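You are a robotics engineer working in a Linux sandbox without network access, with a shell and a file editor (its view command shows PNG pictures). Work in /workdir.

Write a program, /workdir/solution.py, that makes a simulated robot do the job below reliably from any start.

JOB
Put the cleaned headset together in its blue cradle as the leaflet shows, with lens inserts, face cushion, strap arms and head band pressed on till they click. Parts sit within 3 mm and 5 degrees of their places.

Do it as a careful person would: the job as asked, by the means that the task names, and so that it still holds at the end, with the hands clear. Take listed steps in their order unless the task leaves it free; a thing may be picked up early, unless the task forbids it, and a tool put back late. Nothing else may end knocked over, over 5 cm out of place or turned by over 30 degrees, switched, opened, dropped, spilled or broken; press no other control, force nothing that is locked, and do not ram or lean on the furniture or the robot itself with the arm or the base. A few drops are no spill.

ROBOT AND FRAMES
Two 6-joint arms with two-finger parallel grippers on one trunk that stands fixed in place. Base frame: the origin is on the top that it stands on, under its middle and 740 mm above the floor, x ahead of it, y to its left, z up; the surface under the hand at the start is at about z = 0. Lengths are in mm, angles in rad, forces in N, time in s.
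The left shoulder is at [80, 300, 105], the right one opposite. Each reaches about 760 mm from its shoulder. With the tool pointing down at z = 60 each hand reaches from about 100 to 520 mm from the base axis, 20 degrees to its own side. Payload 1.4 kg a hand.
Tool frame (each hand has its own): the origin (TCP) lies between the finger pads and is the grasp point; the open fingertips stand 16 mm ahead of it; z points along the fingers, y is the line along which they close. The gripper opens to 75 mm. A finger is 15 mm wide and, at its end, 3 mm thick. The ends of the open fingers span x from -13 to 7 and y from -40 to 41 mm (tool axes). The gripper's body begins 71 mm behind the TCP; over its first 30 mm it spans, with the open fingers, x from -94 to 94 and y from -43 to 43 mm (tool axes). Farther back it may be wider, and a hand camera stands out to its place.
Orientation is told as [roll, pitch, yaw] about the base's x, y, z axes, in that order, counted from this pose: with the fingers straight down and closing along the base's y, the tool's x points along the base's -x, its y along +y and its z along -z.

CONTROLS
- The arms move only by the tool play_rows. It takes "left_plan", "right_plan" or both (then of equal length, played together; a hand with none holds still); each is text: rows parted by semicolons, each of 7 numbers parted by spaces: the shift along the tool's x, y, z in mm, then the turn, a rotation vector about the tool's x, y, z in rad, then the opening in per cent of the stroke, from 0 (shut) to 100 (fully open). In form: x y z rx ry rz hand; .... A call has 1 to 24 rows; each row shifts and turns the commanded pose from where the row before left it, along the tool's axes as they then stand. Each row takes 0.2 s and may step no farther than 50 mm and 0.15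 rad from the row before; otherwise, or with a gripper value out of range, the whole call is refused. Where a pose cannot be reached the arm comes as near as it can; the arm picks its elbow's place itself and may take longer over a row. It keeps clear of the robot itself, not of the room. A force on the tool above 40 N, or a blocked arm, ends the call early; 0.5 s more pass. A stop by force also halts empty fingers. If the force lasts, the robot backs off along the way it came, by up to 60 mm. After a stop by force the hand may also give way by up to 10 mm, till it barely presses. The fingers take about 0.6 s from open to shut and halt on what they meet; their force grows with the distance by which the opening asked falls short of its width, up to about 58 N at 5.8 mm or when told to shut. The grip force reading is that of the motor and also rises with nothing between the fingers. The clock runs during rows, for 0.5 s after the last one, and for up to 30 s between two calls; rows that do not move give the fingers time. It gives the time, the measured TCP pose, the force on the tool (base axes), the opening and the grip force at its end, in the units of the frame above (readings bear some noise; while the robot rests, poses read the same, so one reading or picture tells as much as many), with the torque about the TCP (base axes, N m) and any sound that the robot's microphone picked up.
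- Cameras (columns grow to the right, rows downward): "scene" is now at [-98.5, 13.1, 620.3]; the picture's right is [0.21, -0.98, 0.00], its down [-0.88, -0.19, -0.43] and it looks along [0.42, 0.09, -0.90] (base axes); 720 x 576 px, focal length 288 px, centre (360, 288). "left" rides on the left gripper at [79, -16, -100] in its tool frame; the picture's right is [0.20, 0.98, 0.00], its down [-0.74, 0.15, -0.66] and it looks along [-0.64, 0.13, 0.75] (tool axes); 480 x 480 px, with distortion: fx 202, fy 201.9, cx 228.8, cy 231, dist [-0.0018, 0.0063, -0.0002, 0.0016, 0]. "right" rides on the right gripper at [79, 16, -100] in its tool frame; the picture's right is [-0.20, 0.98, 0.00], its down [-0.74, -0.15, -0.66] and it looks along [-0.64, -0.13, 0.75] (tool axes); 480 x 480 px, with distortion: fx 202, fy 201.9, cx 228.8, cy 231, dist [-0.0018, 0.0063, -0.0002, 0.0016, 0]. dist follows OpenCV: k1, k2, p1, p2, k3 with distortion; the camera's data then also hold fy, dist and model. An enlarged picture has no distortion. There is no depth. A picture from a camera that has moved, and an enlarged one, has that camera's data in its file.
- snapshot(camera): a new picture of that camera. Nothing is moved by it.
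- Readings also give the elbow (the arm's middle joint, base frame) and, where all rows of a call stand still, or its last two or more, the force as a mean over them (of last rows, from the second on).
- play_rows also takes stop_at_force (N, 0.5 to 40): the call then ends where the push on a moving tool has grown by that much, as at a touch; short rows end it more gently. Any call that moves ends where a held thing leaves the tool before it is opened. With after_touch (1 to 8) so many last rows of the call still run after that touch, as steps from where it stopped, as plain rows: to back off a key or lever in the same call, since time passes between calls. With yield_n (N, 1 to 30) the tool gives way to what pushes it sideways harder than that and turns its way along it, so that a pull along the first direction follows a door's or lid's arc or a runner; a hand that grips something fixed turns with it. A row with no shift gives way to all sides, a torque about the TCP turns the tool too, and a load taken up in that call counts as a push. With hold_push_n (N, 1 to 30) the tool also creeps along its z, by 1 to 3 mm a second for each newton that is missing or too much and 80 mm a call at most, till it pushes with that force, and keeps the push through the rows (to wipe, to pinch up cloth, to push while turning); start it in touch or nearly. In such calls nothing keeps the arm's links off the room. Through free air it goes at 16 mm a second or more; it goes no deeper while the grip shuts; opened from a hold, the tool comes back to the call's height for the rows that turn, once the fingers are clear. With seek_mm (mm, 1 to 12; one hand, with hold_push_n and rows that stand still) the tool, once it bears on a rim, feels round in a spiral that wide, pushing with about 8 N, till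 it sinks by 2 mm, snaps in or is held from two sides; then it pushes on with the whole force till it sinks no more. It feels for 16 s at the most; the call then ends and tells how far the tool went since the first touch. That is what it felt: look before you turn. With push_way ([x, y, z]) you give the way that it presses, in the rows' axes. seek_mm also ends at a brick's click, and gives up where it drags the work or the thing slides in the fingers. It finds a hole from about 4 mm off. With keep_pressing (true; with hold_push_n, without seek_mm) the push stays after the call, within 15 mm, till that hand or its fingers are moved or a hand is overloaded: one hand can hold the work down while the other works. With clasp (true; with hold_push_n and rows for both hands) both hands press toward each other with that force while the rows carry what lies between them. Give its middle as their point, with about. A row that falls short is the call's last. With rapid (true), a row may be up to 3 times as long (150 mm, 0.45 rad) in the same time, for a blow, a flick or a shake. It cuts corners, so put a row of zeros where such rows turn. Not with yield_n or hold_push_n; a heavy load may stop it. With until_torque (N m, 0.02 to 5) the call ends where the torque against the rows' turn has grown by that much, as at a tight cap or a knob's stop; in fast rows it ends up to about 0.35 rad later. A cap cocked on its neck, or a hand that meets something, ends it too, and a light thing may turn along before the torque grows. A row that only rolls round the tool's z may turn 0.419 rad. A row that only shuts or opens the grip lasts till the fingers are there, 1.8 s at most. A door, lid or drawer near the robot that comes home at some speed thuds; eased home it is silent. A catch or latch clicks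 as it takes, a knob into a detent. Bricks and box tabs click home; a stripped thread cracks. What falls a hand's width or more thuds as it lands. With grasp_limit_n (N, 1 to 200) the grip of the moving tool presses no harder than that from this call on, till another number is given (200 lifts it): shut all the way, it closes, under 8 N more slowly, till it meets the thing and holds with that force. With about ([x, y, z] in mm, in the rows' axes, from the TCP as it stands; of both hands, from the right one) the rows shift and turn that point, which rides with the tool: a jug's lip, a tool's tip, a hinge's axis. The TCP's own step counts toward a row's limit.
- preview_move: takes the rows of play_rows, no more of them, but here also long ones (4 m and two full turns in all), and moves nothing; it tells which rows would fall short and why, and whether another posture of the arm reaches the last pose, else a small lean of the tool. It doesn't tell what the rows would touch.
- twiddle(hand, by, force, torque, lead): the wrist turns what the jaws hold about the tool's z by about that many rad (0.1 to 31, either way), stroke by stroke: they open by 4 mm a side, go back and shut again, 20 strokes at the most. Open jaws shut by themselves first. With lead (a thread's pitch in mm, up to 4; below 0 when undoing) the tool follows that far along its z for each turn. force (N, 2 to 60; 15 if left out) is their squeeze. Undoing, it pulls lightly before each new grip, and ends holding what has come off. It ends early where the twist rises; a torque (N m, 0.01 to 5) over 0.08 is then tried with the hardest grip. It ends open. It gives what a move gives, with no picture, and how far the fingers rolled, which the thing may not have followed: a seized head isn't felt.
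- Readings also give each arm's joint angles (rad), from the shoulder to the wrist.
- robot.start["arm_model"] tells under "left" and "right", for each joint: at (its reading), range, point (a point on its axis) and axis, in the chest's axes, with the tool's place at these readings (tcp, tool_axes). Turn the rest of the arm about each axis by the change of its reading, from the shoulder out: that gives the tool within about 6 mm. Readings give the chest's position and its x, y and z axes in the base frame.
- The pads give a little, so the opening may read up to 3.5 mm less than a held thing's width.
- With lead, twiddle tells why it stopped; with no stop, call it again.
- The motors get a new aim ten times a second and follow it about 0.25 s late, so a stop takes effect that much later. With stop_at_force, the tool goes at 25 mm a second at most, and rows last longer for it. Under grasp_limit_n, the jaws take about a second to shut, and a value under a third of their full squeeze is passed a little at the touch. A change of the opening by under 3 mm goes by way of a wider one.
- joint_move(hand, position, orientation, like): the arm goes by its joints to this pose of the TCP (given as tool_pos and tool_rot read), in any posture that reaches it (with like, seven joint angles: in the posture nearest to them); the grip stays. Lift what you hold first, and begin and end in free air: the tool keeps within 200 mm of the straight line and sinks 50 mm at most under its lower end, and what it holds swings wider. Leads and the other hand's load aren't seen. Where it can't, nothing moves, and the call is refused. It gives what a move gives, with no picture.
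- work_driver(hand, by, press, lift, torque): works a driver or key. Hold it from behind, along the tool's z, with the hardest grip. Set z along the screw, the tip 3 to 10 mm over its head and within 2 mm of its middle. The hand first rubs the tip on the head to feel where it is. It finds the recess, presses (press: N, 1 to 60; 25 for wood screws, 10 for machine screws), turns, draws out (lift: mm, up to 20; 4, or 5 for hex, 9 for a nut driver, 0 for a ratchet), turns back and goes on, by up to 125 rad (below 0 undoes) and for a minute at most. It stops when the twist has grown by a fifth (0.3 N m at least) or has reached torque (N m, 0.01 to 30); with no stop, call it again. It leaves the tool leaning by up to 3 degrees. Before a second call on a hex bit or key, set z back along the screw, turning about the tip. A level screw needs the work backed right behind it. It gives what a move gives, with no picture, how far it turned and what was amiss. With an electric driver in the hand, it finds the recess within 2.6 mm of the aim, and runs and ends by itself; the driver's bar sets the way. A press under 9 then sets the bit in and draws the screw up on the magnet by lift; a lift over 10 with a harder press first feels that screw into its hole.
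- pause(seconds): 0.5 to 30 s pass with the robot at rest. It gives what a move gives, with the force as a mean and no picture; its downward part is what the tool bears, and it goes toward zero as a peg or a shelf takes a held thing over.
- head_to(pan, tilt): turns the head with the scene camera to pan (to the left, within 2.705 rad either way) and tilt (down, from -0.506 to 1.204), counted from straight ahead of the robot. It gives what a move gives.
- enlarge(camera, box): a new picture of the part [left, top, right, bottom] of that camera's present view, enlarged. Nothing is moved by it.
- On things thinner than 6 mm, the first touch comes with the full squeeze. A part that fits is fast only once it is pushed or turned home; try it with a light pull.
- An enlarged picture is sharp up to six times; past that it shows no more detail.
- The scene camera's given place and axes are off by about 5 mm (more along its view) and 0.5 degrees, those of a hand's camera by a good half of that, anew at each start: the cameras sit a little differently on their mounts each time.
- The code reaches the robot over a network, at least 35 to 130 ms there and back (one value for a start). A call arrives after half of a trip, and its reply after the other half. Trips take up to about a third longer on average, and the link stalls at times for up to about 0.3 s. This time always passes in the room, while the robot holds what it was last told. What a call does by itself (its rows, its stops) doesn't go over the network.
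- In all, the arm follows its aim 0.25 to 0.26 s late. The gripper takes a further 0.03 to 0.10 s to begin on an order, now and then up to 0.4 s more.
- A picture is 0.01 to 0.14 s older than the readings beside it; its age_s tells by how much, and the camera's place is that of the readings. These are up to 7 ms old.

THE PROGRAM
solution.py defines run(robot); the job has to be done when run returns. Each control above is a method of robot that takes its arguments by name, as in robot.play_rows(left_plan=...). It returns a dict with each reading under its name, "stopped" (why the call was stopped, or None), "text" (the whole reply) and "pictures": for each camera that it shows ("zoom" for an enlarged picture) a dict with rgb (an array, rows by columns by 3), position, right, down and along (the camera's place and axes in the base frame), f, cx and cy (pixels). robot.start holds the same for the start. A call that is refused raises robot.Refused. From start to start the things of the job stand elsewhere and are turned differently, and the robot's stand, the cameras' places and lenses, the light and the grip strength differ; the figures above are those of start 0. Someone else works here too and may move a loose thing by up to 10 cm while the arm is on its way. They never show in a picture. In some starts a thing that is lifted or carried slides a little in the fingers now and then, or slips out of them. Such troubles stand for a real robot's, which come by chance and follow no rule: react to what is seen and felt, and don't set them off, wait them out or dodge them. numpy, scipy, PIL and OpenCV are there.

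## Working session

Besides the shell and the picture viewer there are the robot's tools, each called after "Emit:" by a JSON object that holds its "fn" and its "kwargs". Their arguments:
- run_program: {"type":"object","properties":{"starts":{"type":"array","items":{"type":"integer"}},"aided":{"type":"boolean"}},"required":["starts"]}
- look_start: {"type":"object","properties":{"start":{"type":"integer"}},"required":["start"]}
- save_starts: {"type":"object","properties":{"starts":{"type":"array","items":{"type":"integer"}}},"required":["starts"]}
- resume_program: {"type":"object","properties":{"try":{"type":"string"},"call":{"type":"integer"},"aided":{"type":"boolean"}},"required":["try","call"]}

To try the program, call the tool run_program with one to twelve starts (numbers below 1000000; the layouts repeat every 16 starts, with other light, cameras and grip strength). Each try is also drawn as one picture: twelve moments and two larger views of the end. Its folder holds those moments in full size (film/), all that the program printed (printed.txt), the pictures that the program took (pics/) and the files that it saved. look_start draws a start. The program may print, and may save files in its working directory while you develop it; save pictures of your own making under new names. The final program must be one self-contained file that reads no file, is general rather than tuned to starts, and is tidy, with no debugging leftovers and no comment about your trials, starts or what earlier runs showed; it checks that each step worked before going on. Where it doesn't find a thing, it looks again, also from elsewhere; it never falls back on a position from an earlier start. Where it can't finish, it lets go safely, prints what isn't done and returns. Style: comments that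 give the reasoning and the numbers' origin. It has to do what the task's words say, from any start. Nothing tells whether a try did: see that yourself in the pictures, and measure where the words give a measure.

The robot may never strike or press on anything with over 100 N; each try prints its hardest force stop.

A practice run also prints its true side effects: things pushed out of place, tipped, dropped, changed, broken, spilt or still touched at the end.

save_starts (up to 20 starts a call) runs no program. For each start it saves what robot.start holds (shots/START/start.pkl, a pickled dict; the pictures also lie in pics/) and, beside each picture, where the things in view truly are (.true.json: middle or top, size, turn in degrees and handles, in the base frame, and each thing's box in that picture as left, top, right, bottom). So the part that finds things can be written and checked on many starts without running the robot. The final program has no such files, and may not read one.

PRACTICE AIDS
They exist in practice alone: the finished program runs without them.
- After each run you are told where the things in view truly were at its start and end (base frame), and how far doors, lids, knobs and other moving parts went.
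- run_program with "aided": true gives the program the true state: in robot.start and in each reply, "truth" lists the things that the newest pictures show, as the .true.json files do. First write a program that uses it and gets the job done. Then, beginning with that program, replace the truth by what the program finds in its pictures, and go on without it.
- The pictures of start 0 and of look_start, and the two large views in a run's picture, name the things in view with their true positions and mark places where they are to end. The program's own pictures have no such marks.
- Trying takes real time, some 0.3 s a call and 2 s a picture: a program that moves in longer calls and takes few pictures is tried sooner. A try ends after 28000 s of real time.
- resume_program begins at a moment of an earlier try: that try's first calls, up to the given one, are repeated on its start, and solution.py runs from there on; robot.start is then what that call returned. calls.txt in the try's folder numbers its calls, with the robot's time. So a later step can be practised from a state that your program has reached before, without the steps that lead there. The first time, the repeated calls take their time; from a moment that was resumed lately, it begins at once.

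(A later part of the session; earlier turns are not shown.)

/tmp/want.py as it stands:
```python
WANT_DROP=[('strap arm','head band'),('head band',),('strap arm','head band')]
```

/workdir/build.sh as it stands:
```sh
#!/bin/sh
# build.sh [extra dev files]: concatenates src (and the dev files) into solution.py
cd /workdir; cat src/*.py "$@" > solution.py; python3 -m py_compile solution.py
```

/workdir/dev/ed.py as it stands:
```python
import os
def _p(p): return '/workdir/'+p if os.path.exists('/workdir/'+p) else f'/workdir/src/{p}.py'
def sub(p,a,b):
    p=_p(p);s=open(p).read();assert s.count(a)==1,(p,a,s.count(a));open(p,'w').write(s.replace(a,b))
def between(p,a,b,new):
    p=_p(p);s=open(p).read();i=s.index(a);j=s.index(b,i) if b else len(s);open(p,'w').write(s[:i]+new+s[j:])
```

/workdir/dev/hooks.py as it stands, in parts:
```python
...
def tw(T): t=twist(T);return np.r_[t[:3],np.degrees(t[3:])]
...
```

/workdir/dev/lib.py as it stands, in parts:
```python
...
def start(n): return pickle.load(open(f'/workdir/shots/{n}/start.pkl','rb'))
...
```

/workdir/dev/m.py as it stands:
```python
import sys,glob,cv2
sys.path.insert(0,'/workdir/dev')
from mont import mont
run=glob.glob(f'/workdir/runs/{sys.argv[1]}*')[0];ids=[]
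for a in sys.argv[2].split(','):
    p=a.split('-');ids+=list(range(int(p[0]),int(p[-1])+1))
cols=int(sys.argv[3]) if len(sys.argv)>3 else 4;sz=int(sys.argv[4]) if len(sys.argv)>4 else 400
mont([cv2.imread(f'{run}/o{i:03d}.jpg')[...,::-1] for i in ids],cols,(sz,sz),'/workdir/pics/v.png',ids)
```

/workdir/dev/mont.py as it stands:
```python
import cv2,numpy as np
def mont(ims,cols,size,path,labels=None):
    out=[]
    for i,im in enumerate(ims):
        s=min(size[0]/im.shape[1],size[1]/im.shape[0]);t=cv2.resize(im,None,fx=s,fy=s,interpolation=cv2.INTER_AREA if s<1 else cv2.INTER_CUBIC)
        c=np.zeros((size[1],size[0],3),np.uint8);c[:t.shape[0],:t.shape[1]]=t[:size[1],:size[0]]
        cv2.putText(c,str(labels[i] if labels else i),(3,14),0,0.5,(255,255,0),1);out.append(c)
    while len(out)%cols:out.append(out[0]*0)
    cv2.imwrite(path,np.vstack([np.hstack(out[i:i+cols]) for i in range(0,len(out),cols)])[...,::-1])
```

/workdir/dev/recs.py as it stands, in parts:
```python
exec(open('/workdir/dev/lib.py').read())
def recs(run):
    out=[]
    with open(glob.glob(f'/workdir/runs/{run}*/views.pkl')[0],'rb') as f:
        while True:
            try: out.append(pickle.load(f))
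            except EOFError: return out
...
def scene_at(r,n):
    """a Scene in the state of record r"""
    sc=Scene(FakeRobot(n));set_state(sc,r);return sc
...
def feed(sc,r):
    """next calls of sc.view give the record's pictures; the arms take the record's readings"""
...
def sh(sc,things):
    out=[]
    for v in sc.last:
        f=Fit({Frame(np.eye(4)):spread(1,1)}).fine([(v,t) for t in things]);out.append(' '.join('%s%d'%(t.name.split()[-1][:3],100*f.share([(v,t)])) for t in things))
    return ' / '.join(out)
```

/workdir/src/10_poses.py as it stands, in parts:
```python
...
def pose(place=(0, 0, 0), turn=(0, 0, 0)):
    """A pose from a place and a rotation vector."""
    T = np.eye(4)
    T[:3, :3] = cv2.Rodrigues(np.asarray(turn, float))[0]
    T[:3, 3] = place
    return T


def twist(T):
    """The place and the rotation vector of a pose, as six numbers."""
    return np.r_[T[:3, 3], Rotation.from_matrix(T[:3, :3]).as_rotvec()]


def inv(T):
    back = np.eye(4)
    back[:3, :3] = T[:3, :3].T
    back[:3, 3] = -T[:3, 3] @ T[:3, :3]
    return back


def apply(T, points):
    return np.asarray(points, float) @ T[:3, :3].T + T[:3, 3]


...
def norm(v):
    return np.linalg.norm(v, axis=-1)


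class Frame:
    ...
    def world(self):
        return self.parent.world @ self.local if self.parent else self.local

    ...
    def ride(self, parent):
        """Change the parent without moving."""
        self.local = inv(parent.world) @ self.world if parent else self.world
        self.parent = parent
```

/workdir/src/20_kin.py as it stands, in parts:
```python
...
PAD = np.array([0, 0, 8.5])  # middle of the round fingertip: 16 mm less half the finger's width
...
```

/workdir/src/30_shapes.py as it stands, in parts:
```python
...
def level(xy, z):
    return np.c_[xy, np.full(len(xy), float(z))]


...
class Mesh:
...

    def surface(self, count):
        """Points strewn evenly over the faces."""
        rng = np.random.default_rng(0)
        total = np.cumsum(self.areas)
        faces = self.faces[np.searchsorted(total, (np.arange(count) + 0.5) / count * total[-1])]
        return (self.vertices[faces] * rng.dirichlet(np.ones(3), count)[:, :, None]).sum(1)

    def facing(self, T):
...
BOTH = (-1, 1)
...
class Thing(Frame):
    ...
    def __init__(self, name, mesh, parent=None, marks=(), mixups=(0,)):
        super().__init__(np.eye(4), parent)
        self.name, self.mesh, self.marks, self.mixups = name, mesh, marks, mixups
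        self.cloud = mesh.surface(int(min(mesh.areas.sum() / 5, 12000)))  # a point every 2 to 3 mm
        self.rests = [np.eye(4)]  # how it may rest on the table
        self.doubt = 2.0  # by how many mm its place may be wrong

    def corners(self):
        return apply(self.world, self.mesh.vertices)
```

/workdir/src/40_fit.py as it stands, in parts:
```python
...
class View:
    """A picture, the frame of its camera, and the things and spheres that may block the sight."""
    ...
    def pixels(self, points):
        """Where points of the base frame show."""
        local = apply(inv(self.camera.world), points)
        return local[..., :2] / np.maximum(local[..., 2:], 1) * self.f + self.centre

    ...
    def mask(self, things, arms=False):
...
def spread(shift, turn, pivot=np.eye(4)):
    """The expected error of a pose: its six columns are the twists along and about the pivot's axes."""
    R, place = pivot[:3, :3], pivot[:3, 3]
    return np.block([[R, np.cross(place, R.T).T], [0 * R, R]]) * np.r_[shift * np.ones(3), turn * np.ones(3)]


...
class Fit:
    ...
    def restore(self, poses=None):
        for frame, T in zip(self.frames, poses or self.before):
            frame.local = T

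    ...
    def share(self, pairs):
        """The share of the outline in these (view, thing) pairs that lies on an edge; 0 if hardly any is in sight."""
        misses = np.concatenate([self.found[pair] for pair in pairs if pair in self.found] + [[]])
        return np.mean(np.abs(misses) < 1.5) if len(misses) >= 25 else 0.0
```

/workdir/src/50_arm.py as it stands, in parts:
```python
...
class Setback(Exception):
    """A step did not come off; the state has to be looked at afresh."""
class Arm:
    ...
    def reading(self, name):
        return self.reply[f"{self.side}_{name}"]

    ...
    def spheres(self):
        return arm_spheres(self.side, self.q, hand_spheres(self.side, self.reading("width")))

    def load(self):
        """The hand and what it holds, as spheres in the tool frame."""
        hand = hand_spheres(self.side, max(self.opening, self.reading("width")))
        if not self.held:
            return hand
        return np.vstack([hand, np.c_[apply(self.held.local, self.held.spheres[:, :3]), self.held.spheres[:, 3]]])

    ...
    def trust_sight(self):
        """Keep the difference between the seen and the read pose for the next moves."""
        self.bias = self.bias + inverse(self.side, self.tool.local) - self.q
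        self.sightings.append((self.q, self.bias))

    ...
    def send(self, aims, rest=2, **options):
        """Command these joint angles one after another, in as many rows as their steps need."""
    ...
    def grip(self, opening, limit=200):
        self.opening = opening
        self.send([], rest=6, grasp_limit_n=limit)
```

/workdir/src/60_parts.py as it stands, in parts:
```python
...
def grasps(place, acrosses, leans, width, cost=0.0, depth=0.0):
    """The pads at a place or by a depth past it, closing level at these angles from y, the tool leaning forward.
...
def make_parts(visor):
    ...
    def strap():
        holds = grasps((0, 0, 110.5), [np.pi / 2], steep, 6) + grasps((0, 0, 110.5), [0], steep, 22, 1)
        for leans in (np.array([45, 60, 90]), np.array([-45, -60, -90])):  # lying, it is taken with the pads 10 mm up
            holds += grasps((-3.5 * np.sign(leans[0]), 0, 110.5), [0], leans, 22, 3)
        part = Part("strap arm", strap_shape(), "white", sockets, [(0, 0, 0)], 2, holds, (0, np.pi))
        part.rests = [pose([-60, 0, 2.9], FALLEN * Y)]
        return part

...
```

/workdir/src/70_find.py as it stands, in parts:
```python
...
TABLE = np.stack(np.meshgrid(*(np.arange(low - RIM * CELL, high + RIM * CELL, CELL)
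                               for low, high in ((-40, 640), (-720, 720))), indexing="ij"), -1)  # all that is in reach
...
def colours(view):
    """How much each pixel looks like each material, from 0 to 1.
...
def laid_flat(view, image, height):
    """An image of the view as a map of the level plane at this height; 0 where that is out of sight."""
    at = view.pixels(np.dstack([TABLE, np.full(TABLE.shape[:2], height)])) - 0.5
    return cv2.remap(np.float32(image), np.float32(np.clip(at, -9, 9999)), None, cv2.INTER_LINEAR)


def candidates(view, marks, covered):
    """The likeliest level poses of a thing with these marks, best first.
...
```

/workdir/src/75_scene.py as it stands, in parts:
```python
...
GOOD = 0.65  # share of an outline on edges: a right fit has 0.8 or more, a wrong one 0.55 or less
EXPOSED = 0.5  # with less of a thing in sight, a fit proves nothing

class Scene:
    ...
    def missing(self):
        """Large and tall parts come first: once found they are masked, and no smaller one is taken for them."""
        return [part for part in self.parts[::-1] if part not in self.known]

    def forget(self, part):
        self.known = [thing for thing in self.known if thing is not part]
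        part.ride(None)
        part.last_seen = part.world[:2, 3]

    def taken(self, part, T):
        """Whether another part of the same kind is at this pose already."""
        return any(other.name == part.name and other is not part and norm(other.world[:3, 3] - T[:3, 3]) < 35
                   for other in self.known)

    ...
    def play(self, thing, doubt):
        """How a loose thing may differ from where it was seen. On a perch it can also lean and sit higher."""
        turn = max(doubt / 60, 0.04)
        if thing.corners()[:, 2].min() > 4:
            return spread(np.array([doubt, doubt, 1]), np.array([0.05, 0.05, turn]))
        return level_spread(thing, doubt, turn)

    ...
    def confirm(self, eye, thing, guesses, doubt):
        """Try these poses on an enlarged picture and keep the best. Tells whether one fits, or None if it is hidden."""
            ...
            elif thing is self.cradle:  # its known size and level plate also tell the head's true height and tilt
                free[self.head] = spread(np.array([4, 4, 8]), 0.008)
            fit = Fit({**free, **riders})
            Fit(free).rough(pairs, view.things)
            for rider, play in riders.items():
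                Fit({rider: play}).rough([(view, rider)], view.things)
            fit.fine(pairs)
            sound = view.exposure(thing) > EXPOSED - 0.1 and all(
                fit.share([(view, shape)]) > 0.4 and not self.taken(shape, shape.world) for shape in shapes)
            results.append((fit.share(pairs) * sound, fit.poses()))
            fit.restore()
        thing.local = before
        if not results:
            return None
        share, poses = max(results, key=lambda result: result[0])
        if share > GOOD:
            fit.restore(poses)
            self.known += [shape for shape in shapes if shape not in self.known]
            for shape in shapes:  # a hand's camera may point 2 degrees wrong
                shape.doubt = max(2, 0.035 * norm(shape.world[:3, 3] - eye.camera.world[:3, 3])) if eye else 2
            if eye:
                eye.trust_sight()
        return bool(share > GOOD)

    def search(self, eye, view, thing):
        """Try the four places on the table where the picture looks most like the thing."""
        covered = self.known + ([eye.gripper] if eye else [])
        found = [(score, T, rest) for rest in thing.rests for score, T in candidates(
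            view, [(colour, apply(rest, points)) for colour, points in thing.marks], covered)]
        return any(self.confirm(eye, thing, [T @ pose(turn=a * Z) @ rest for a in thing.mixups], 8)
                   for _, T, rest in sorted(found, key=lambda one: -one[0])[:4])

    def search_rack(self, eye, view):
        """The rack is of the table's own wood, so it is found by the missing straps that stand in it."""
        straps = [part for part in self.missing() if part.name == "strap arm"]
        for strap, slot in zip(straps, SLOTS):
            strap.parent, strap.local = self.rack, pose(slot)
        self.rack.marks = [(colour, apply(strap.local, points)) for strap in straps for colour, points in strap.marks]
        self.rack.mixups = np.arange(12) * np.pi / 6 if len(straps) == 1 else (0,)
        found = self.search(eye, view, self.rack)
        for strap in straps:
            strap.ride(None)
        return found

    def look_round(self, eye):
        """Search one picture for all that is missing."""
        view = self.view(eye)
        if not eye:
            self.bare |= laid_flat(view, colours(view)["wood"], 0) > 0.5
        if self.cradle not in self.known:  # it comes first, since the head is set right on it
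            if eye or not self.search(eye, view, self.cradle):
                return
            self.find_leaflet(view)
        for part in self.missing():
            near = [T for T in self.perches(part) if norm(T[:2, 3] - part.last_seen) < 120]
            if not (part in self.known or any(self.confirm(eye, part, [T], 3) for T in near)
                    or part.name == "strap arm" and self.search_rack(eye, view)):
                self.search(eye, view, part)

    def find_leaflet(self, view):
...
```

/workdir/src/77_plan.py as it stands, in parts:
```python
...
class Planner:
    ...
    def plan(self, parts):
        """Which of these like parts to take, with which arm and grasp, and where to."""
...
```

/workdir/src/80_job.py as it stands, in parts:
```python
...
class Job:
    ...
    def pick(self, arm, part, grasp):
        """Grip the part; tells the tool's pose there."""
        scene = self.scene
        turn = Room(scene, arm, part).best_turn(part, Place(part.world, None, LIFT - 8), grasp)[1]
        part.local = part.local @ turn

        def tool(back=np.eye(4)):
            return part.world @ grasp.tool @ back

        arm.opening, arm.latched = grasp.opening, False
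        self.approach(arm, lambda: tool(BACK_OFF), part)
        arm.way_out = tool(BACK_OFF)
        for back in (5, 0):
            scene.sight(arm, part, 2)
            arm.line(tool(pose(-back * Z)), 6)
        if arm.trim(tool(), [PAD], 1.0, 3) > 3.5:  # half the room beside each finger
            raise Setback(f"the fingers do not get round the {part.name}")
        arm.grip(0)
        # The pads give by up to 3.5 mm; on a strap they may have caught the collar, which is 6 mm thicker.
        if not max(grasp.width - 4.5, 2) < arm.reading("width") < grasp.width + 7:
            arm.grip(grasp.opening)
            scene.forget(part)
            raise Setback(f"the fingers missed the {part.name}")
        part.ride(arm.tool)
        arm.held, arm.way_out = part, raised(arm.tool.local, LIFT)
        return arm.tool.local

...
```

```bash
cd /workdir && cat > /tmp/e.py <<'E'
import sys; sys.path.insert(0,'/workdir/dev')
from ed import *
sub('30_shapes','''    def surface(self, count):
        """Points strewn evenly over the faces."""
        rng = np.random.default_rng(0)
        total = np.cumsum(self.areas)
        faces = self.faces[np.searchsorted(total, (np.arange(count) + 0.5) / count * total[-1])]
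        return (self.vertices[faces] * rng.dirichlet(np.ones(3), count)[:, :, None]).sum(1)
''','''    def by_area(self, count):
        """So many faces, each as often as its area is large."""
        total = np.cumsum(self.areas)
        return np.searchsorted(total, (np.arange(count) + 0.5) / count * total[-1])

    def surface(self, count):
        """Points strewn evenly over the faces."""
        mixes = np.random.default_rng(0).dirichlet(np.ones(3), count)
        return (self.vertices[self.faces[self.by_area(count)]] * mixes[:, :, None]).sum(1)
''')
sub('30_shapes','''        self.doubt = 2.0  # by how many mm its place may be wrong
''','''        self.doubt = 2.0  # by how many mm its place may be wrong
        self.askew = False  # it fell, and lies in some other way
''')
s=open('/workdir/src/70_find.py').read().rstrip('\n')+'''


def tumbles(view, part, covered):
    """Up to 40 poses, at any tilt, of a part that fell within 300 mm of where it went missing; best first.

    A pose scores by how much of the part's colour its silhouette covers, less all else that it covers.
    The best 150 of some thousand guesses each climb on their own. One picture hardly tells the distance,
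    so all have their lowest point 40 mm up, from where they are yet to be let down.
    """
    likeness, eye, rng = colours(view)[part.marks[0][0]], view.camera.world[:3, 3], np.random.default_rng(0)
    clear = 1 - cv2.dilate(view.mask(covered, True), np.ones((3, 3), np.uint8))
    around = int(60 * view.f / norm(eye - np.r_[part.last_seen, 0])) + 1  # 60 mm in pixels
    gain = (likeness - 0.4 - 0.6 * cv2.blur(likeness * clear, (around, around))) * clear
    gain[[0, -1]] = gain[:, [0, -1]] = -1
    points, normals = part.mesh.surface(80), part.mesh.normals[part.mesh.by_area(80)]
    middle = points.mean(0)

    def posed(guesses):
        """A guess is where the line of sight through the middle meets the table, and a turn as its travel at 50 mm."""
        R = Rotation.from_rotvec(guesses[:, 2:] / 50).as_matrix()
        turned, ground = (points - middle) @ R.transpose(0, 2, 1), level(guesses[:, :2], 0)
        return R, turned, ground + (eye - ground) * (40 - turned[:, :, 2:].min(1)) / eye[2]

    def scores(guesses):
        R, turned, centres = posed(guesses)
        facing = np.maximum(((eye - centres)[:, None] @ R)[:, 0] @ normals.T, 0) / norm(eye - centres)[:, None]
        x, y = np.clip(view.pixels(turned + centres[:, None]), 0, view.size - 1).astype(int).T
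        return (facing * gain[y, x].T).mean(1)

    near = norm(TABLE - part.last_seen) < 300
    spots = TABLE[near][np.argsort(-laid_flat(view, gain, 0)[near])[:400]]
    places = rng.choice(spots, 9000) + 0.5 * np.ptp(points, axis=0).max() * rng.uniform(-1, 1, (9000, 2))
    guesses = np.c_[places, 50 * Rotation.random(9000, rng).as_rotvec()]
    guesses = guesses[np.argsort(-scores(guesses))[:150]]
    for stride in np.geomspace(10, 1, 14):
        steps = guesses[:, None] + stride * rng.standard_normal((150, 30, 5)) * (np.arange(30) > 0)[:, None]
        guesses = steps[np.arange(150), scores(steps.reshape(-1, 5)).reshape(150, 30).argmax(1)]
    guesses, found = guesses[np.argsort(-scores(guesses))], []
    for R, _, centre, score in zip(*posed(guesses), scores(guesses)):
        T = pose(centre, Rotation.from_matrix(R).as_rotvec()) @ pose(-middle)
        if score > 0.02 and all(norm(apply(T @ turn, points) - apply(other, points)).mean() > 14
                                for other in found for turn in part.turns):
            found.append(T)
    return found[:40]


'''
open('/workdir/src/70_find.py','w').write(s)
sub('75_scene','''EXPOSED = 0.5''','''SURE = 0.8  # asked of a part that is searched for: among many tries, a wrong fit can reach 0.75
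EXPOSED = 0.5''')
sub('75_scene','''        part.last_seen = part.world[:2, 3]
''','''        part.last_seen, part.askew = part.world[:2, 3], False
''')
sub('75_scene','''        turn = max(doubt / 60, 0.04)
''','''        turn = max(doubt / 60, 0.04)
        if thing.askew:
            return spread(doubt, 1.5 * turn, pose(thing.cloud.mean(0)))
''')
sub('75_scene','''                fit.share([(view, shape)]) > 0.4 and not self.taken(shape, shape.world) for shape in shapes)
''','''                fit.share([(view, shape)]) > (GOOD if shape in riders else 0.4) and not self.taken(shape, shape.world)
                for shape in shapes)
''')
sub('75_scene','''        if share > GOOD:
            fit.restore(poses)
            self.known += [shape for shape in shapes if shape not in self.known]
            for shape in shapes:  # a hand's camera may point 2 degrees wrong
                shape.doubt = max(2, 0.035 * norm(shape.world[:3, 3] - eye.camera.world[:3, 3])) if eye else 2
            if eye:
                eye.trust_sight()
        return bool(share > GOOD)
''','''        if share <= (SURE if thing in self.missing() else GOOD):
            return False
        fit.restore(poses)
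        self.known += [shape for shape in shapes if shape not in self.known]
        for shape in shapes:  # a hand's camera may point 2 degrees wrong
            distance = norm(shape.world[:3, 3] - view.camera.world[:3, 3])
            shape.doubt = max(8 if shape.askew else 2, 0.035 * distance if eye else 0)
        if eye:
            eye.trust_sight()
        return True
''')
sub('75_scene','''        covered = self.known + ([eye.gripper] if eye else [])
        found = [(score, T, rest) for rest in thing.rests for score, T in candidates(
            view, [(colour, apply(rest, points)) for colour, points in thing.marks], covered)]
''','''        found = [(score, T, rest) for rest in thing.rests for score, T in candidates(
            view, [(colour, apply(rest, points)) for colour, points in thing.marks], self.covered(eye))]
''')
sub('75_scene','''    def search(self, eye, view, thing):''','''    def covered(self, eye):
        """What a search leaves out of a picture. The rack is no bother, being of the table's own wood."""
        return [thing for thing in self.known if thing is not self.rack] + ([eye.gripper] if eye else [])

    def search(self, eye, view, thing):''')
sub('75_scene','''        """The rack is of the table's own wood, so it is found by the missing straps that stand in it."""''','''        """The rack hardly shows, so it is found by the missing straps that stand in it."""''')
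sub('75_scene','''    def look_round(self, eye):''','''    def search_fallen(self, eye, view, part):
        """Try poses at any tilt, each let down along the line of sight till it touches the table or a thing."""
        tree, guesses = cKDTree(np.vstack([apply(thing.world, thing.cloud) for thing in self.known])), []
        for T in tumbles(view, part, self.covered(eye)):
            sight = T[:3, 3] - view.camera.world[:3, 3]
            shifts = np.outer(np.arange(0, 41, 2), sight / max(-sight[2], 50))
            gaps = tree.query(apply(T, part.spheres[:, :3]) + shifts[:, None], distance_upper_bound=3)[0]
            guesses.append(pose(shifts[np.r_[(gaps[:-1] < 3).any(1), True].argmax()]) @ T)
        part.askew = True
        part.askew = bool(guesses and self.confirm(eye, part, guesses, 6))

    def look_round(self, eye):''')
sub('75_scene','''            if not (part in self.known or any(self.confirm(eye, part, [T], 3) for T in near)
                    or part.name == "strap arm" and self.search_rack(eye, view)):
                self.search(eye, view, part)
''','''            found = (part in self.known or any(self.confirm(eye, part, [T], 3) for T in near)
                     or part.name == "strap arm" and self.search_rack(eye, view) or self.search(eye, view, part))
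            if not found and np.isfinite(part.last_seen).all():
                self.search_fallen(eye, view, part)
''')
sub('80_job','''        part.ride(arm.tool)
        arm.held,''','''        # The pads centre and square what they grip. Along them and about their axis it stays as it was seen.
        off = twist(pose(-PAD) @ inv(arm.tool.local) @ part.world @ grasp.tool @ pose(PAD)) * [1, 0, 1, 0, 1, 0]
        part.parent, part.local = arm.tool, pose(PAD) @ pose(off[:3], off[3:]) @ pose(-PAD) @ inv(grasp.tool)
        part.askew = False
        arm.held,''')
sub('60_parts','''        for leans in (np.array([45, 60, 90]), np.array([-45, -60, -90])):  # lying, it is taken with the pads 10 mm up
            holds += grasps((-3.5 * np.sign(leans[0]), 0, 110.5), [0], leans, 22, 3)
''','''        for along, cost in ((110.5, 3), (70, 5)):  # lying flat or on its edge, it is taken with the pads 10 mm up
            holds += grasps((0, 0, along), [np.pi / 2], (70, 90, -90), 6, cost)
            for s in BOTH:
                holds += grasps((-3.5 * s, 0, along), [0], s * np.array([45, 60, 90]), 22, cost)
''')
E
python3 /tmp/e.py && ./build.sh && python3 -c "import solution" && cat > /tmp/b.py <<'E'
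exec(open('/workdir/dev/recs.py').read())
from PIL import Image
TR={2:(269,-131,77),6:(186,-80,79),13:(241,-89,79),4:(210,-59,13)}
for s,n in ((2,85),(6,95),(13,107),(4,96)):
    run=f'024_start{s}/';R={r['n']:r for r in recs(f'024_start{s}/../024_start{s}')};r=R[n];sc=scene_at(r,s);feed(sc,r)
    js=sorted(glob.glob(f'/workdir/runs/{run}pics/*.json'),key=lambda f:int(f.split('/')[-1].split('_')[0]));J=[json.load(open(f)) for f in js];v=r['views'][0]
    k=[i for i,j in enumerate(J) if abs(j['f']-v['f'])<.2 and abs(j['cx']-v['cx'])<.2 and abs(j['cy']-v['cy'])<.2 and J[i-1]['f']<400][0]
    j=J[k-1];j['rgb']=np.array(Image.open(js[k-1][:-4]+'png').convert('RGB'))
    view=View(j,sc.head,sc.known,v['spheres']);part=sc.missing()[0];part.last_seen=part.world[:2,3]
    t=time.time();sc.search_fallen(None,view,part);T=part.world
    print(s,'%.1fs'%(time.time()-t),'true',TR[s],part.askew,apply(T,[0,0,60]).round(),T[:3,2].round(2),T[:3,0].round(2),sh(sc,[part]))
    sc.bare[:]=True;pl=Planner(sc);t=time.time()
    try:
        p,a,g,pc=pl.plan([part]);print('   ',a.side,g.width,g.cost,'lean %.0f'%np.degrees(np.arccos(-(p.world@g.tool)[2,2])),pc in p.seats,pc.world[:3,3].round(),'%.0fs'%(time.time()-t))
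    except Setback as e: print('   ',e)
E
python3 /tmp/b.py
```

```text
2 1.6s true (269, -131, 77) True [ 271. -122.   81.] [-0.32 -0.22  0.92] [-0.03 -0.97 -0.24] arm94
    right 6 1.2 lean 55 True [314.  65.  23.] 0s
6 2.0s true (186, -80, 79) True [190. -76.  83.] [-0.09  0.4   0.91] [-0.2  -0.91  0.37] arm92
    left 6 0.6666666666666666 lean 37 True [317. 192.  23.] 0s
13 2.5s true (241, -89, 79) True [225. -94.  87.] [-0.1   0.32  0.94] [-0.17 -0.94  0.3 ] arm91
    left 6 0.9333333333333333 lean 41 True [250. 236.  23.] 0s
4 1.9s true (210, -59, 13) False [ 222. -116.   68.] [-0.  0.  1.] [-0.45 -0.9  -0.  ] arm10
    left 6 0.9333333333333333 lean 28 True [315. 192.  23.] 0s
```

```bash
cd /workdir && cat > dev/drop.py <<'E'


# ===== development: drop each wanted part once, early in its carry, and leave the other parts out
_follow=Arm.follow
DROP=dict(rng=None,done=set())
def follow(self,path,free=True):
    if DROP['rng'] is None:
        DROP['rng']=np.random.default_rng(int(abs(self.robot.start['left_tool_pos'][0]*10+self.robot.start['right_tool_pos'][2]*10)))
    p=self.held
    if p and p.name in WANT_DROP and p not in DROP['done'] and len(path)>8:
        DROP['done'].add(p);k=int(DROP['rng'].integers(4,min(16,len(path)-2)))
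        _follow(self,path[:k],free);print('DROP',p.name,tw(p.world)[:3].round())
        self.opening=min(self.reading('width')+6,75);self.send([path[k]],rest=3);self.opening=0;self.send([],rest=4)
        raise Setback('the held thing left the tool')
    _follow(self,path,free)
Arm.follow=follow
_install=Job.install
def install(self,like):
    if like[0].name not in WANT_FIT:
        for p in like: p.seat=True
        return
    _install(self,like)
Job.install=install
E
echo "WANT_DROP=WANT_FIT=('strap arm',)" > /tmp/want.py; ./build.sh dev/hooks.py dev/drop.py /tmp/want.py; python3 -c "import solution"
```

```text
(no output)
```

Emit:
{"fn": "run_program", "kwargs": {"starts": [2,4,6,13,0,1,3,5,7,8]}}

```text
start 2: the program ran to its end; ended at 1211 s after 600 calls; force stops 0; side effects: none; picture: runs/026_start2/film.png
truly, at the start (base frame, mm): spacer frame middle [416.0, 542.0, 5.0], turned 115.0 degrees; lens insert middle [227.0, 297.0, 7.0], turned 149.0 degrees; strap arm middle [288.0, -64.0, 68.0], turned -93.0 degrees; lens insert middle [386.0, 397.0, 7.0], turned 97.0 degrees; strap arm middle [285.0, -120.0, 68.0], turned -93.0 degrees; face cushion middle [392.0, -130.0, 16.0], turned -90.0 degrees; head band middle [93.0, 147.0, 46.0], turned 34.0 degrees; headset visor middle [310.0, 150.0, 39.0], turned -90.0 degrees; leaflet middle [566.0, 171.0, 133.0], turned -91.0 degrees; slotted block middle [287.0, -92.0, 15.0], turned -93.0 degrees
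truly, at the end (base frame, mm): spacer frame middle [416.0, 542.0, 5.0], turned 115.0 degrees; lens insert middle [227.0, 297.0, 7.0], turned 149.0 degrees; strap arm middle [392.0, 119.0, 9.0], turned 0.0 degrees; lens insert middle [386.0, 397.0, 7.0], turned 97.0 degrees; strap arm middle [310.0, 59.0, 83.0], turned 90.0 degrees; face cushion middle [392.0, -130.0, 16.0], turned -90.0 degrees; head band middle [93.0, 147.0, 46.0], turned 34.0 degrees; headset visor middle [310.0, 150.0, 39.0], turned -90.0 degrees; slotted block middle [288.0, -94.0, 15.0], turned -93.0 degrees; leaflet middle [566.0, 171.0, 133.0], turned -91.0 degrees
DROP strap arm [ 289. -117.  147.]
the held thing left the tool
DROP strap arm [336.  54. 101.]
the held thing left the tool
the strap arm did not slip on
the strap arm is not seen where it should be
the strap arm is not seen where it should be
the strap arm is not seen where it should be
the strap arm is not seen where it should be
the strap arm is not seen where it should be
the strap arm cannot be brought to its place
the strap arm cannot be brought to its place
the strap arm will not go on, and the later parts must wait for it
Not fitted: strap arm, head band | t 1209.8 real 2644

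start 4: the program ran to its end; ended at 893 s after 455 calls; force stops 1, the hardest at 45 N; side effects: none; picture: runs/026_start4/film.png
truly, at the start (base frame, mm): spacer frame middle [418.0, 375.0, 5.0], turned -84.0 degrees; lens insert middle [438.0, 115.0, 7.0], turned 38.0 degrees; strap arm middle [243.0, -67.0, 68.0], turned -116.0 degrees; lens insert middle [242.0, 304.0, 7.0], turned -98.0 degrees; strap arm middle [218.0, -117.0, 68.0], turned -116.0 degrees; face cushion middle [405.0, -128.0, 16.0], turned -75.0 degrees; head band middle [396.0, -264.0, 46.0], turned -6.0 degrees; headset visor middle [310.0, 100.0, 39.0], turned -90.0 degrees; leaflet middle [607.0, 111.0, 133.0], turned -89.0 degrees; slotted block middle [231.0, -92.0, 15.0], turned -116.0 degrees
truly, at the end (base frame, mm): spacer frame middle [418.0, 375.0, 5.0], turned -84.0 degrees; lens insert middle [438.0, 115.0, 7.0], turned 38.0 degrees; strap arm middle [310.0, 192.0, 83.0], turned -90.0 degrees; lens insert middle [242.0, 304.0, 7.0], turned -98.0 degrees; strap arm middle [168.0, -30.0, 13.0], turned 102.0 degrees; face cushion middle [405.0, -128.0, 16.0], turned -75.0 degrees; head band middle [396.0, -264.0, 46.0], turned -6.0 degrees; slotted block middle [174.0, -176.0, 15.0], turned -116.0 degrees; headset visor middle [310.0, 100.0, 39.0], turned -90.0 degrees; leaflet middle [607.0, 111.0, 133.0], turned -89.0 degrees
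DROP strap arm [ 221. -104.  234.]
the held thing left the tool
the cradle is not seen where it should be
the cradle is not seen where it should be
the cradle is not seen where it should be
the cradle is not seen where it should be
no place to set the strap arm down
no place to set the strap arm down
right arm: stopped in row 3 (right hand): the force on the tool passed its limit at 45 N (the readings are fro
the cradle is not seen where it should be
the cradle is not seen where it should be
the cradle is not seen where it should be
the cradle is not seen where it should be
no place to set the strap arm down
no place to set the strap arm down
the cradle is not seen where it should be
the cradle is not seen where it should be
the cradle is not seen where it should be
the cradle is not seen where it should be
no place to set the strap arm down
no place to set the strap arm down
the strap arm cannot be made out in the fingers
the strap arm cannot be made out in the fingers
the strap arm cannot be made out in the fingers
the strap arm cannot be made out in the fingers
the strap arm cannot be made out in the fingers
the strap arm cannot be made out in the fingers
DROP strap arm [229. -39.  99.]
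the held thing left the tool
the strap arm cannot be brought to its place
the strap arm cannot be brought to its place
the strap arm will not go on, and the later parts must wait for it
Not fitted: strap arm, head band | t 856.6 real 1891

start 6: the program ran to its end; ended at 785 s after 388 calls; force stops 0; side effects: none; picture: runs/026_start6/film.png
truly, at the start (base frame, mm): spacer frame middle [353.0, 350.0, 5.0], turned -121.0 degrees; lens insert middle [167.0, 162.0, 7.0], turned 108.0 degrees; strap arm middle [204.0, -42.0, 68.0], turned -103.0 degrees; lens insert middle [185.0, 249.0, 7.0], turned 33.0 degrees; strap arm middle [191.0, -97.0, 68.0], turned -103.0 degrees; face cushion middle [442.0, -71.0, 16.0], turned -75.0 degrees; head band middle [366.0, -213.0, 46.0], turned -8.0 degrees; headset visor middle [310.0, 100.0, 39.0], turned -90.0 degrees; leaflet middle [619.0, 100.0, 133.0], turned -90.0 degrees; slotted block middle [198.0, -69.0, 15.0], turned -103.0 degrees
truly, at the end (base frame, mm): spacer frame middle [353.0, 350.0, 5.0], turned -121.0 degrees; lens insert middle [167.0, 162.0, 7.0], turned 108.0 degrees; strap arm middle [223.0, 47.0, 10.0], turned -62.0 degrees; lens insert middle [185.0, 249.0, 7.0], turned 33.0 degrees; strap arm middle [310.0, 191.0, 83.0], turned -90.0 degrees; face cushion middle [442.0, -71.0, 16.0], turned -75.0 degrees; head band middle [366.0, -213.0, 46.0], turned -8.0 degrees; headset visor middle [310.0, 100.0, 39.0], turned -90.0 degrees; slotted block middle [199.0, -72.0, 15.0], turned -103.0 degrees
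DROP strap arm [ 201. -102.  136.]
the held thing left the tool
DROP strap arm [171. 139.  94.]
the held thing left the tool
the strap arm cannot be brought to its place
the strap arm cannot be brought to its place
the strap arm cannot be brought to its place
the strap arm cannot be brought to its place
the strap arm cannot be brought to its place
the strap arm cannot be brought to its place
the strap arm cannot be brought to its place
the strap arm will not go on, and the later parts must wait for it
Not fitted: strap arm, head band | t 765.3 real 2193

start 13: the program ran to its end; ended at 271 s after 168 calls; force stops 0; side effects: hs arm1 is still touched; picture: runs/026_start13/film.png
truly, at the start (base frame, mm): spacer frame middle [234.0, 500.0, 5.0], turned 104.0 degrees; lens insert middle [361.0, 98.0, 7.0], turned 171.0 degrees; strap arm middle [256.0, -50.0, 68.0], turned -101.0 degrees; lens insert middle [62.0, 114.0, 7.0], turned -69.0 degrees; strap arm middle [246.0, -105.0, 68.0], turned -101.0 degrees; face cushion middle [368.0, -222.0, 16.0], turned 20.0 degrees; head band middle [409.0, -74.0, 46.0], turned -3.0 degrees; leaflet middle [512.0, 229.0, 133.0], turned -89.0 degrees; headset visor middle [260.0, 150.0, 39.0], turned -90.0 degrees; slotted block middle [251.0, -77.0, 15.0], turned -101.0 degrees
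truly, at the end (base frame, mm): spacer frame middle [234.0, 500.0, 5.0], turned 104.0 degrees; lens insert middle [361.0, 98.0, 7.0], turned 171.0 degrees; strap arm middle [260.0, 241.0, 83.0], turned -91.0 degrees; lens insert middle [62.0, 114.0, 7.0], turned -69.0 degrees; strap arm middle [139.0, -205.0, 33.0], turned -177.0 degrees; face cushion middle [368.0, -222.0, 16.0], turned 20.0 degrees; head band middle [409.0, -74.0, 46.0], turned -3.0 degrees; headset visor middle [260.0, 150.0, 39.0], turned -90.0 degrees; leaflet middle [512.0, 229.0, 133.0], turned -89.0 degrees; slotted block middle [251.0, -79.0, 15.0], turned -101.0 degrees
DROP strap arm [ 225. -108.  171.]
the held thing left the tool
DROP strap arm [280.  85. 100.]
the held thing left the tool
the strap arm cannot be brought to its place
the strap arm cannot be brought to its place
the strap arm cannot be brought to its place
the strap arm cannot be brought to its place
the strap arm cannot be brought to its place
the strap arm cannot be brought to its place
the strap arm cannot be brought to its place
the strap arm will not go on, and the later parts must wait for it
Not fitted: strap arm, head band | t 250.1 real 634

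start 0: the program ran to its end; ended at 730 s after 340 calls; force stops 1, the hardest at 40 N; side effects: hs arm0 is still touched; picture: runs/026_start0/film.png
truly, at the start (base frame, mm): spacer frame middle [132.0, 483.0, 5.0], turned -82.0 degrees; lens insert middle [431.0, 120.0, 7.0], turned 28.0 degrees; strap arm middle [171.0, 19.0, 68.0], turned -74.0 degrees; lens insert middle [443.0, 390.0, 7.0], turned -99.0 degrees; strap arm middle [186.0, -35.0, 68.0], turned -74.0 degrees; face cushion middle [417.0, -82.0, 16.0], turned -87.0 degrees; head band middle [452.0, -280.0, 46.0], turned 147.0 degrees; headset visor middle [310.0, 150.0, 39.0], turned -90.0 degrees; leaflet middle [596.0, 79.0, 133.0], turned -84.0 degrees; slotted block middle [179.0, -8.0, 15.0], turned -74.0 degrees
truly, at the end (base frame, mm): spacer frame middle [132.0, 483.0, 5.0], turned -82.0 degrees; lens insert middle [431.0, 120.0, 7.0], turned 28.0 degrees; strap arm middle [304.0, 354.0, 193.0], turned -163.0 degrees; lens insert middle [443.0, 390.0, 7.0], turned -99.0 degrees; strap arm middle [310.0, 59.0, 83.0], turned -89.0 degrees; face cushion middle [419.0, -83.0, 16.0], turned -88.0 degrees; head band middle [452.0, -280.0, 46.0], turned 147.0 degrees; headset visor middle [310.0, 150.0, 39.0], turned -90.0 degrees; slotted block middle [179.0, -8.0, 15.0], turned -73.0 degrees; leaflet middle [596.0, 79.0, 133.0], turned -84.0 degrees
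DROP strap arm [249. 107.  96.]
the held thing left the tool
DROP strap arm [271.  50.  99.]
the held thing left the tool
the strap arm is not seen where it should be
the strap arm is not seen where it should be
the strap arm is not seen where it should be
the strap arm is not seen where it should be
the strap arm is not seen where it should be
left arm: stopped in row 1 (left hand): the force on the tool passed its limit at 40 N (the readings are from 
the strap arm cannot be brought to its place
the strap arm will not go on, and the later parts must wait for it
Not fitted: strap arm, head band | t 729.7 real 1818

start 1: the program ran to its end; ended at 678 s after 366 calls; force stops 0; side effects: none; picture: runs/026_start1/film.png
truly, at the start (base frame, mm): spacer frame middle [411.0, 316.0, 5.0], turned 29.0 degrees; lens insert middle [162.0, 84.0, 7.0], turned -31.0 degrees; strap arm middle [229.0, -105.0, 68.0], turned -96.0 degrees; lens insert middle [453.0, 78.0, 7.0], turned -104.0 degrees; strap arm middle [223.0, -161.0, 68.0], turned -96.0 degrees; face cushion middle [363.0, -153.0, 16.0], turned 176.0 degrees; head band middle [365.0, -351.0, 46.0], turned -16.0 degrees; slotted block middle [226.0, -133.0, 15.0], turned -96.0 degrees; headset visor middle [310.0, 50.0, 39.0], turned -90.0 degrees; leaflet middle [619.0, 50.0, 133.0], turned -90.0 degrees
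truly, at the end (base frame, mm): spacer frame middle [411.0, 316.0, 5.0], turned 29.0 degrees; lens insert middle [162.0, 84.0, 7.0], turned -31.0 degrees; strap arm middle [321.0, 52.0, 58.0], turned -167.0 degrees; lens insert middle [453.0, 78.0, 7.0], turned -104.0 degrees; strap arm middle [335.0, -83.0, 9.0], turned -90.0 degrees; face cushion middle [364.0, -153.0, 16.0], turned 176.0 degrees; head band middle [365.0, -351.0, 46.0], turned -16.0 degrees; slotted block middle [226.0, -135.0, 15.0], turned -95.0 degrees; headset visor middle [310.0, 50.0, 39.0], turned -90.0 degrees
DROP strap arm [286. -13. 111.]
the held thing left the tool
the strap arm is not seen where it should be
DROP strap arm [ 271. -106.   73.]
the held thing left the tool
the strap arm cannot be brought to its place
the strap arm cannot be brought to its place
the strap arm cannot be brought to its place
the strap arm cannot be brought to its place
the strap arm cannot be brought to its place
the strap arm cannot be brought to its place
the strap arm cannot be brought to its place
the strap arm will not go on, and the later parts must wait for it
Not fitted: strap arm, strap arm, head band | t 609.3 real 2068

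start 3: the program ran to its end; ended at 857 s after 307 calls; force stops 0; side effects: none; picture: runs/026_start3/film.png
truly, at the start (base frame, mm): spacer frame middle [401.0, 264.0, 5.0], turned -5.0 degrees; lens insert middle [138.0, 7.0, 7.0], turned -5.0 degrees; strap arm middle [184.0, -175.0, 68.0], turned -76.0 degrees; lens insert middle [241.0, 143.0, 7.0], turned -136.0 degrees; strap arm middle [198.0, -229.0, 68.0], turned -76.0 degrees; face cushion middle [453.0, -195.0, 16.0], turned -81.0 degrees; head band middle [262.0, -351.0, 46.0], turned -162.0 degrees; slotted block middle [191.0, -202.0, 15.0], turned -76.0 degrees; headset visor middle [310.0, -50.0, 39.0], turned -90.0 degrees; leaflet middle [619.0, -50.0, 133.0], turned -90.0 degrees
truly, at the end (base frame, mm): spacer frame middle [401.0, 264.0, 5.0], turned -5.0 degrees; lens insert middle [138.0, 7.0, 7.0], turned -5.0 degrees; strap arm middle [268.0, -205.0, 8.0], turned 57.0 degrees; lens insert middle [241.0, 143.0, 7.0], turned -136.0 degrees; strap arm middle [352.0, -175.0, 10.0], turned -103.0 degrees; face cushion middle [453.0, -195.0, 16.0], turned -81.0 degrees; head band middle [262.0, -351.0, 46.0], turned -162.0 degrees; slotted block middle [192.0, -202.0, 15.0], turned -76.0 degrees; headset visor middle [310.0, -50.0, 39.0], turned -90.0 degrees
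DROP strap arm [ 258. -191.   72.]
the held thing left the tool
DROP strap arm [ 321. -138.  128.]
the held thing left the tool
the strap arm is not seen where it should be
the strap arm is not seen where it should be
the strap arm is not seen where it should be
the strap arm is not seen where it should be
the strap arm is not seen where it should be
the strap arm is not seen where it should be
the strap arm is not seen where it should be
the strap arm is not seen where it should be
the strap arm will not go on, and the later parts must wait for it
Not fitted: strap arm, strap arm, head band | t 857.0 real 2087

start 5: the program ran to its end; ended at 1056 s after 530 calls; force stops 0; side effects: none; picture: runs/026_start5/film.png
truly, at the start (base frame, mm): spacer frame middle [180.0, 483.0, 5.0], turned 4.0 degrees; lens insert middle [321.0, 507.0, 7.0], turned 125.0 degrees; strap arm middle [225.0, 42.0, 68.0], turned -54.0 degrees; lens insert middle [400.0, 566.0, 7.0], turned 72.0 degrees; strap arm middle [258.0, -3.0, 68.0], turned -54.0 degrees; face cushion middle [253.0, -205.0, 16.0], turned 30.0 degrees; head band middle [427.0, 8.0, 46.0], turned 73.0 degrees; slotted block middle [242.0, 20.0, 15.0], turned -54.0 degrees; headset visor middle [310.0, 250.0, 39.0], turned -90.0 degrees
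truly, at the end (base frame, mm): spacer frame middle [180.0, 483.0, 5.0], turned 4.0 degrees; lens insert middle [321.0, 507.0, 7.0], turned 125.0 degrees; strap arm middle [309.0, 159.0, 83.0], turned -88.0 degrees; lens insert middle [400.0, 566.0, 7.0], turned 72.0 degrees; strap arm middle [192.0, 158.0, 5.0], turned 90.0 degrees; face cushion middle [253.0, -205.0, 16.0], turned 30.0 degrees; head band middle [427.0, 8.0, 46.0], turned 73.0 degrees; headset visor middle [310.0, 250.0, 39.0], turned -90.0 degrees; slotted block middle [245.0, 20.0, 15.0], turned -54.0 degrees; leaflet middle [612.0, 320.0, 133.0], turned -90.0 degrees
DROP strap arm [278.  93.  62.]
the held thing left the tool
DROP strap arm [304.  93.  63.]
the held thing left the tool
left arm: out of reach
left arm: a row fell short
the strap arm cannot be put there as it lies in the fingers
the strap arm cannot be put there as it lies in the fingers
no place to set the strap arm down
no place to set the strap arm down
left arm: out of reach
the strap arm is not seen where it should be
the strap arm will not go on, and the later parts must wait for it
Not fitted: strap arm, head band | t 1056.2 real 2125

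start 7: the program ran to its end; ended at 879 s after 479 calls; force stops 0; side effects: none; picture: runs/026_start7/film.png
truly, at the start (base frame, mm): spacer frame middle [225.0, 148.0, 5.0], turned 32.0 degrees; lens insert middle [514.0, -219.0, 7.0], turned -65.0 degrees; strap arm middle [489.0, -299.0, 68.0], turned -42.0 degrees; lens insert middle [222.0, -292.0, 7.0], turned 136.0 degrees; strap arm middle [531.0, -336.0, 68.0], turned -42.0 degrees; face cushion middle [486.0, -528.0, 16.0], turned 145.0 degrees; head band middle [328.0, -382.0, 46.0], turned 3.0 degrees; leaflet middle [543.0, 49.0, 133.0], turned -45.0 degrees
truly, at the end (base frame, mm): spacer frame middle [225.0, 148.0, 5.0], turned 32.0 degrees; lens insert middle [528.0, -193.0, 7.0], turned -66.0 degrees; strap arm middle [440.0, -291.0, 7.0], turned -146.0 degrees; lens insert middle [222.0, -292.0, 7.0], turned 136.0 degrees; strap arm middle [534.0, -231.0, 5.0], turned -20.0 degrees; face cushion middle [486.0, -528.0, 16.0], turned 145.0 degrees; head band middle [327.0, -383.0, 46.0], turned 3.0 degrees; headset visor middle [325.0, -170.0, 39.0], turned -45.0 degrees; slotted block middle [528.0, -294.0, 15.0], turned -56.0 degrees; leaflet middle [543.0, 49.0, 133.0], turned -45.0 degrees
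DROP strap arm [ 498. -300.  166.]
the held thing left the tool
DROP strap arm [ 462. -269.   55.]
the held thing left the tool
the fingers missed the strap arm
the fingers missed the strap arm
the strap arm cannot be brought to its place
the strap arm cannot be brought to its place
the strap arm cannot be brought to its place
the strap arm cannot be brought to its place
the strap arm cannot be brought to its place
the strap arm cannot be brought to its place
the strap arm will not go on, and the later parts must wait for it
Not fitted: strap arm, strap arm, head band | t 854.2 real 2304

start 8: the program ran to its end; ended at 1244 s after 679 calls; force stops 1, the hardest at 47 N; side effects: none; picture: runs/026_start8/film.png
truly, at the start (base frame, mm): spacer frame middle [306.0, 321.0, 5.0], turned 156.0 degrees; lens insert middle [403.0, 473.0, 7.0], turned -132.0 degrees; strap arm middle [187.0, 43.0, 68.0], turned -96.0 degrees; lens insert middle [200.0, 163.0, 7.0], turned -116.0 degrees; strap arm middle [181.0, -13.0, 68.0], turned -96.0 degrees; face cushion middle [406.0, -221.0, 16.0], turned 137.0 degrees; head band middle [241.0, -363.0, 46.0], turned 169.0 degrees; headset visor middle [310.0, 100.0, 39.0], turned -90.0 degrees; leaflet middle [602.0, 98.0, 133.0], turned -91.0 degrees; slotted block middle [184.0, 15.0, 15.0], turned -96.0 degrees
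truly, at the end (base frame, mm): spacer frame middle [306.0, 321.0, 5.0], turned 156.0 degrees; lens insert middle [403.0, 473.0, 7.0], turned -132.0 degrees; strap arm middle [234.0, 97.0, 11.0], turned -176.0 degrees; lens insert middle [200.0, 163.0, 7.0], turned -116.0 degrees; strap arm middle [220.0, 50.0, 14.0], turned 10.0 degrees; face cushion middle [406.0, -221.0, 16.0], turned 137.0 degrees; head band middle [241.0, -363.0, 46.0], turned 169.0 degrees; headset visor middle [310.0, 100.0, 39.0], turned -90.0 degrees; slotted block middle [182.0, 0.0, 15.0], turned -98.0 degrees; leaflet middle [602.0, 98.0, 133.0], turned -91.0 degrees
the strap arm is not seen where it should be
the strap arm is not seen where it should be
DROP strap arm [247.  -7.  69.]
the held thing left the tool
DROP strap arm [265. 120.  93.]
the held thing left the tool
the strap arm cannot be brought to its place
the strap arm cannot be made out in the fingers
the strap arm cannot be made out in the fingers
the strap arm cannot be made out in the fingers
the strap arm cannot be made out in the fingers
the strap arm cannot be made out in the fingers
the strap arm cannot be made out in the fingers
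the strap arm is not seen where it should be
the strap arm is not seen where it should be
the strap arm is not seen where it should be
left arm: stopped in row 7 (left hand): the force on the tool passed its limit at 47 N (the readings are from 
the strap arm will not go on, and the later parts must wait for it
Not fitted: strap arm, strap arm, head band | t 1244.1 real 2734
```

```bash
cd /workdir; cat > dev/brief.sh <<'E'
#!/bin/sh
# brief.sh RUN_startN : the log without failed confirms and reviews of other things
grep -v "False\|hidden\|^ look_round\|^zoom\|^  fit \|lowered\|   miss" /workdir/runs/$1/log.txt | awk '/^==/{p=1} p' | grep -v "confirm.*\(lens\|spacer\|cushion\|band\)" | sed 's/  */ /g; s/\[ /[/g; s/ F \[.*clicks/ /; s/real.*//' | cut -c1-${2:-130}
E
chmod +x dev/brief.sh; dev/brief.sh 026_start8 | head -32; echo; dev/brief.sh 026_start13 | tail -22
```

```text
== strap arm [180.3 -8.8 83.9] left w 6 lean 28 seat [309.6 196.1 23.1 -89.8] t 40.4 
 sight [20] FAIL 2 cra70 vis79 blo88 arm92 arm28 cus92 | [0. 0. 0. 0. 0. 0.] 
the strap arm is not seen where it should be
 confirm [22] head strap arm True [98] [185.7 46.7 8. 83.9] from guess 0
 confirm [26] head strap arm True [96] [180.3 -8.8 8. 83.9] from guess 0
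== strap arm [180.3 -8.8 83.9] left w 6 lean 20 seat [309.6 196.1 23.1 -89.8] t 68.7 
 sight [27] FAIL 2 cra62 vis75 blo85 arm93 cus100 arm20 | [0. 0. 0. 0. 0. 0.] 
the strap arm is not seen where it should be
 confirm [29] head strap arm True [98] [185.5 46.7 7.9 83.9] from guess 0
 confirm [33] head strap arm True [96] [180.3 -8.8 8. 83.9] from guess 0
== strap arm [180.3 -8.8 83.9] left w 22 lean 28 seat [310.1 13.1 23.1 -89.8] t 96.9 
 sight [34] 1 ban0 blo86 arm52 cus98 arm89 | [-4.5 -5.2 15.2 0.2 1. -0.5] 
 sight [35] 1 blo89 arm79 arm88 | [-0.7 -1.1 0.9 0.3 -0.2 -0.1] 
 sight [36] 1 ban96 blo84 arm80 cus95 arm83 | [1.3 0.8 0. 0. -0.1 0.1] 
 held 20.9 off plan [0.1 0. 0.3 0. 0.1 0. ]
 feel [37] 3 arm86 | [0. 0. 0. 0. 0. 0.] [-0.6 0.2 -0.6 0.1 -0.6 0.1]
DROP strap arm [247. -7. 69.]
the held thing left the tool
 confirm [39] head strap arm True [95] [185.4 45.1 8.6 85.6] from guess 2
 confirm [53] head strap arm True [50, 55, 50, 56, 69, 47, 41, 54, 43, 46, 50, 86, 61, 42, 61, 57, 30, 39, 25, 56, 63, 28, 23, 43,
== strap arm [185.4 45.1 85.6] left w 6 lean 28 seat [309.6 196.1 23.1 -89.8] t 140.1 
 sight [54] 1 cra86 vis91 blo88 arm93 arm76 | [10.5 -1. -3.8 -1.2 0.8 0.6] 
 sight [55] 1 cra86 vis90 blo79 arm88 arm80 | [-1.2 0.1 0.7 0.1 -0. 0.1] 
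 sight [56] 1 cra90 vis87 blo83 arm89 arm81 | [-1.4 1.5 0.3 0. -0.1 0. ] 
 held 5.0 off plan [0.1 0. -0.2 0. -0.1 -0. ]
 feel [57] 2 arm94 | [0. 0. 0. 0. 0. 0.] [-0.1 -0.3 -0.4 -0.2 0. -0.1]
DROP strap arm [265. 120. 93.]
the held thing left the tool
 confirm [63] head strap arm True [89] [252.8 22.3 25.6 -15.5] from guess 1
 confirm [158] right strap arm True [16, 54, 47, 46, 48, 81, 44, 45, 38, 28, 52, 45, 69, 41, 49, 42, 38, 9, 18, 32, 43] [462.9 -35
the strap arm cannot be brought to its place
 confirm [164] head strap arm True [90] [253.8 22.9 22.9 -15.3] from guess 1

 sight [60] 3 arm89 cra99 vis91 ins94 | [-1.4 -0.5 1.8 0.3 -0.2 -0.1] [0.7 -0.7 -1.7 1.1 -1.1 0.5]
 sight [61] 3 arm86 cra98 vis92 ins91 | [-2.2 0.3 3.1 -0.3 -0.1 0.2] [0. -0. -0. 0. -0. -0.]
 sight [62, 63] 3 cra97/97 vis90/89 ins91 arm82/81 | [-0.2 -0.1 -0.2 0.2 0.1 -0. ] [-0. 0. 0.2 0.1 0. 0.1]
 >> 240.1 heard snap
 fit_on off [1.4 -2.5 0.8 -0.9 -0.5 -0.1]  True t 240.1
 press off [1.4 -2.5 0.8 -0.9 -0.5 -0.1]  True t 240.1
 confirm [69] head strap arm True [94] [172. -178.7 -1.9 -137.7] from guess 1
the strap arm cannot be brought to its place
 confirm [75] head strap arm True [93] [171.6 -178.4 -1.1 -137.8] from guess 0
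the strap arm cannot be brought to its place
 confirm [81] head strap arm True [93] [171.4 -178.2 -0.4 -138. ] from guess 0
the strap arm cannot be brought to its place
 confirm [87] head strap arm True [92] [171.1 -178. 0.1 -138.1] from guess 0
the strap arm cannot be brought to its place
 confirm [93] head strap arm True [93] [170.9 -177.9 0.6 -138.2] from guess 0
the strap arm cannot be brought to its place
 confirm [99] head strap arm True [92] [170.8 -177.8 0.9 -138.3] from guess 0
the strap arm cannot be brought to its place
 confirm [105] head strap arm True [92] [170.7 -177.7 1.2 -138.3] from guess 0
the strap arm cannot be brought to its place
the strap arm will not go on, and the later parts must wait for it
Not fitted: strap arm, head band
```

```bash
cd /workdir && python3 dev/m.py 026_start8 20,27,34 3 480
```

```text
(no output)
```

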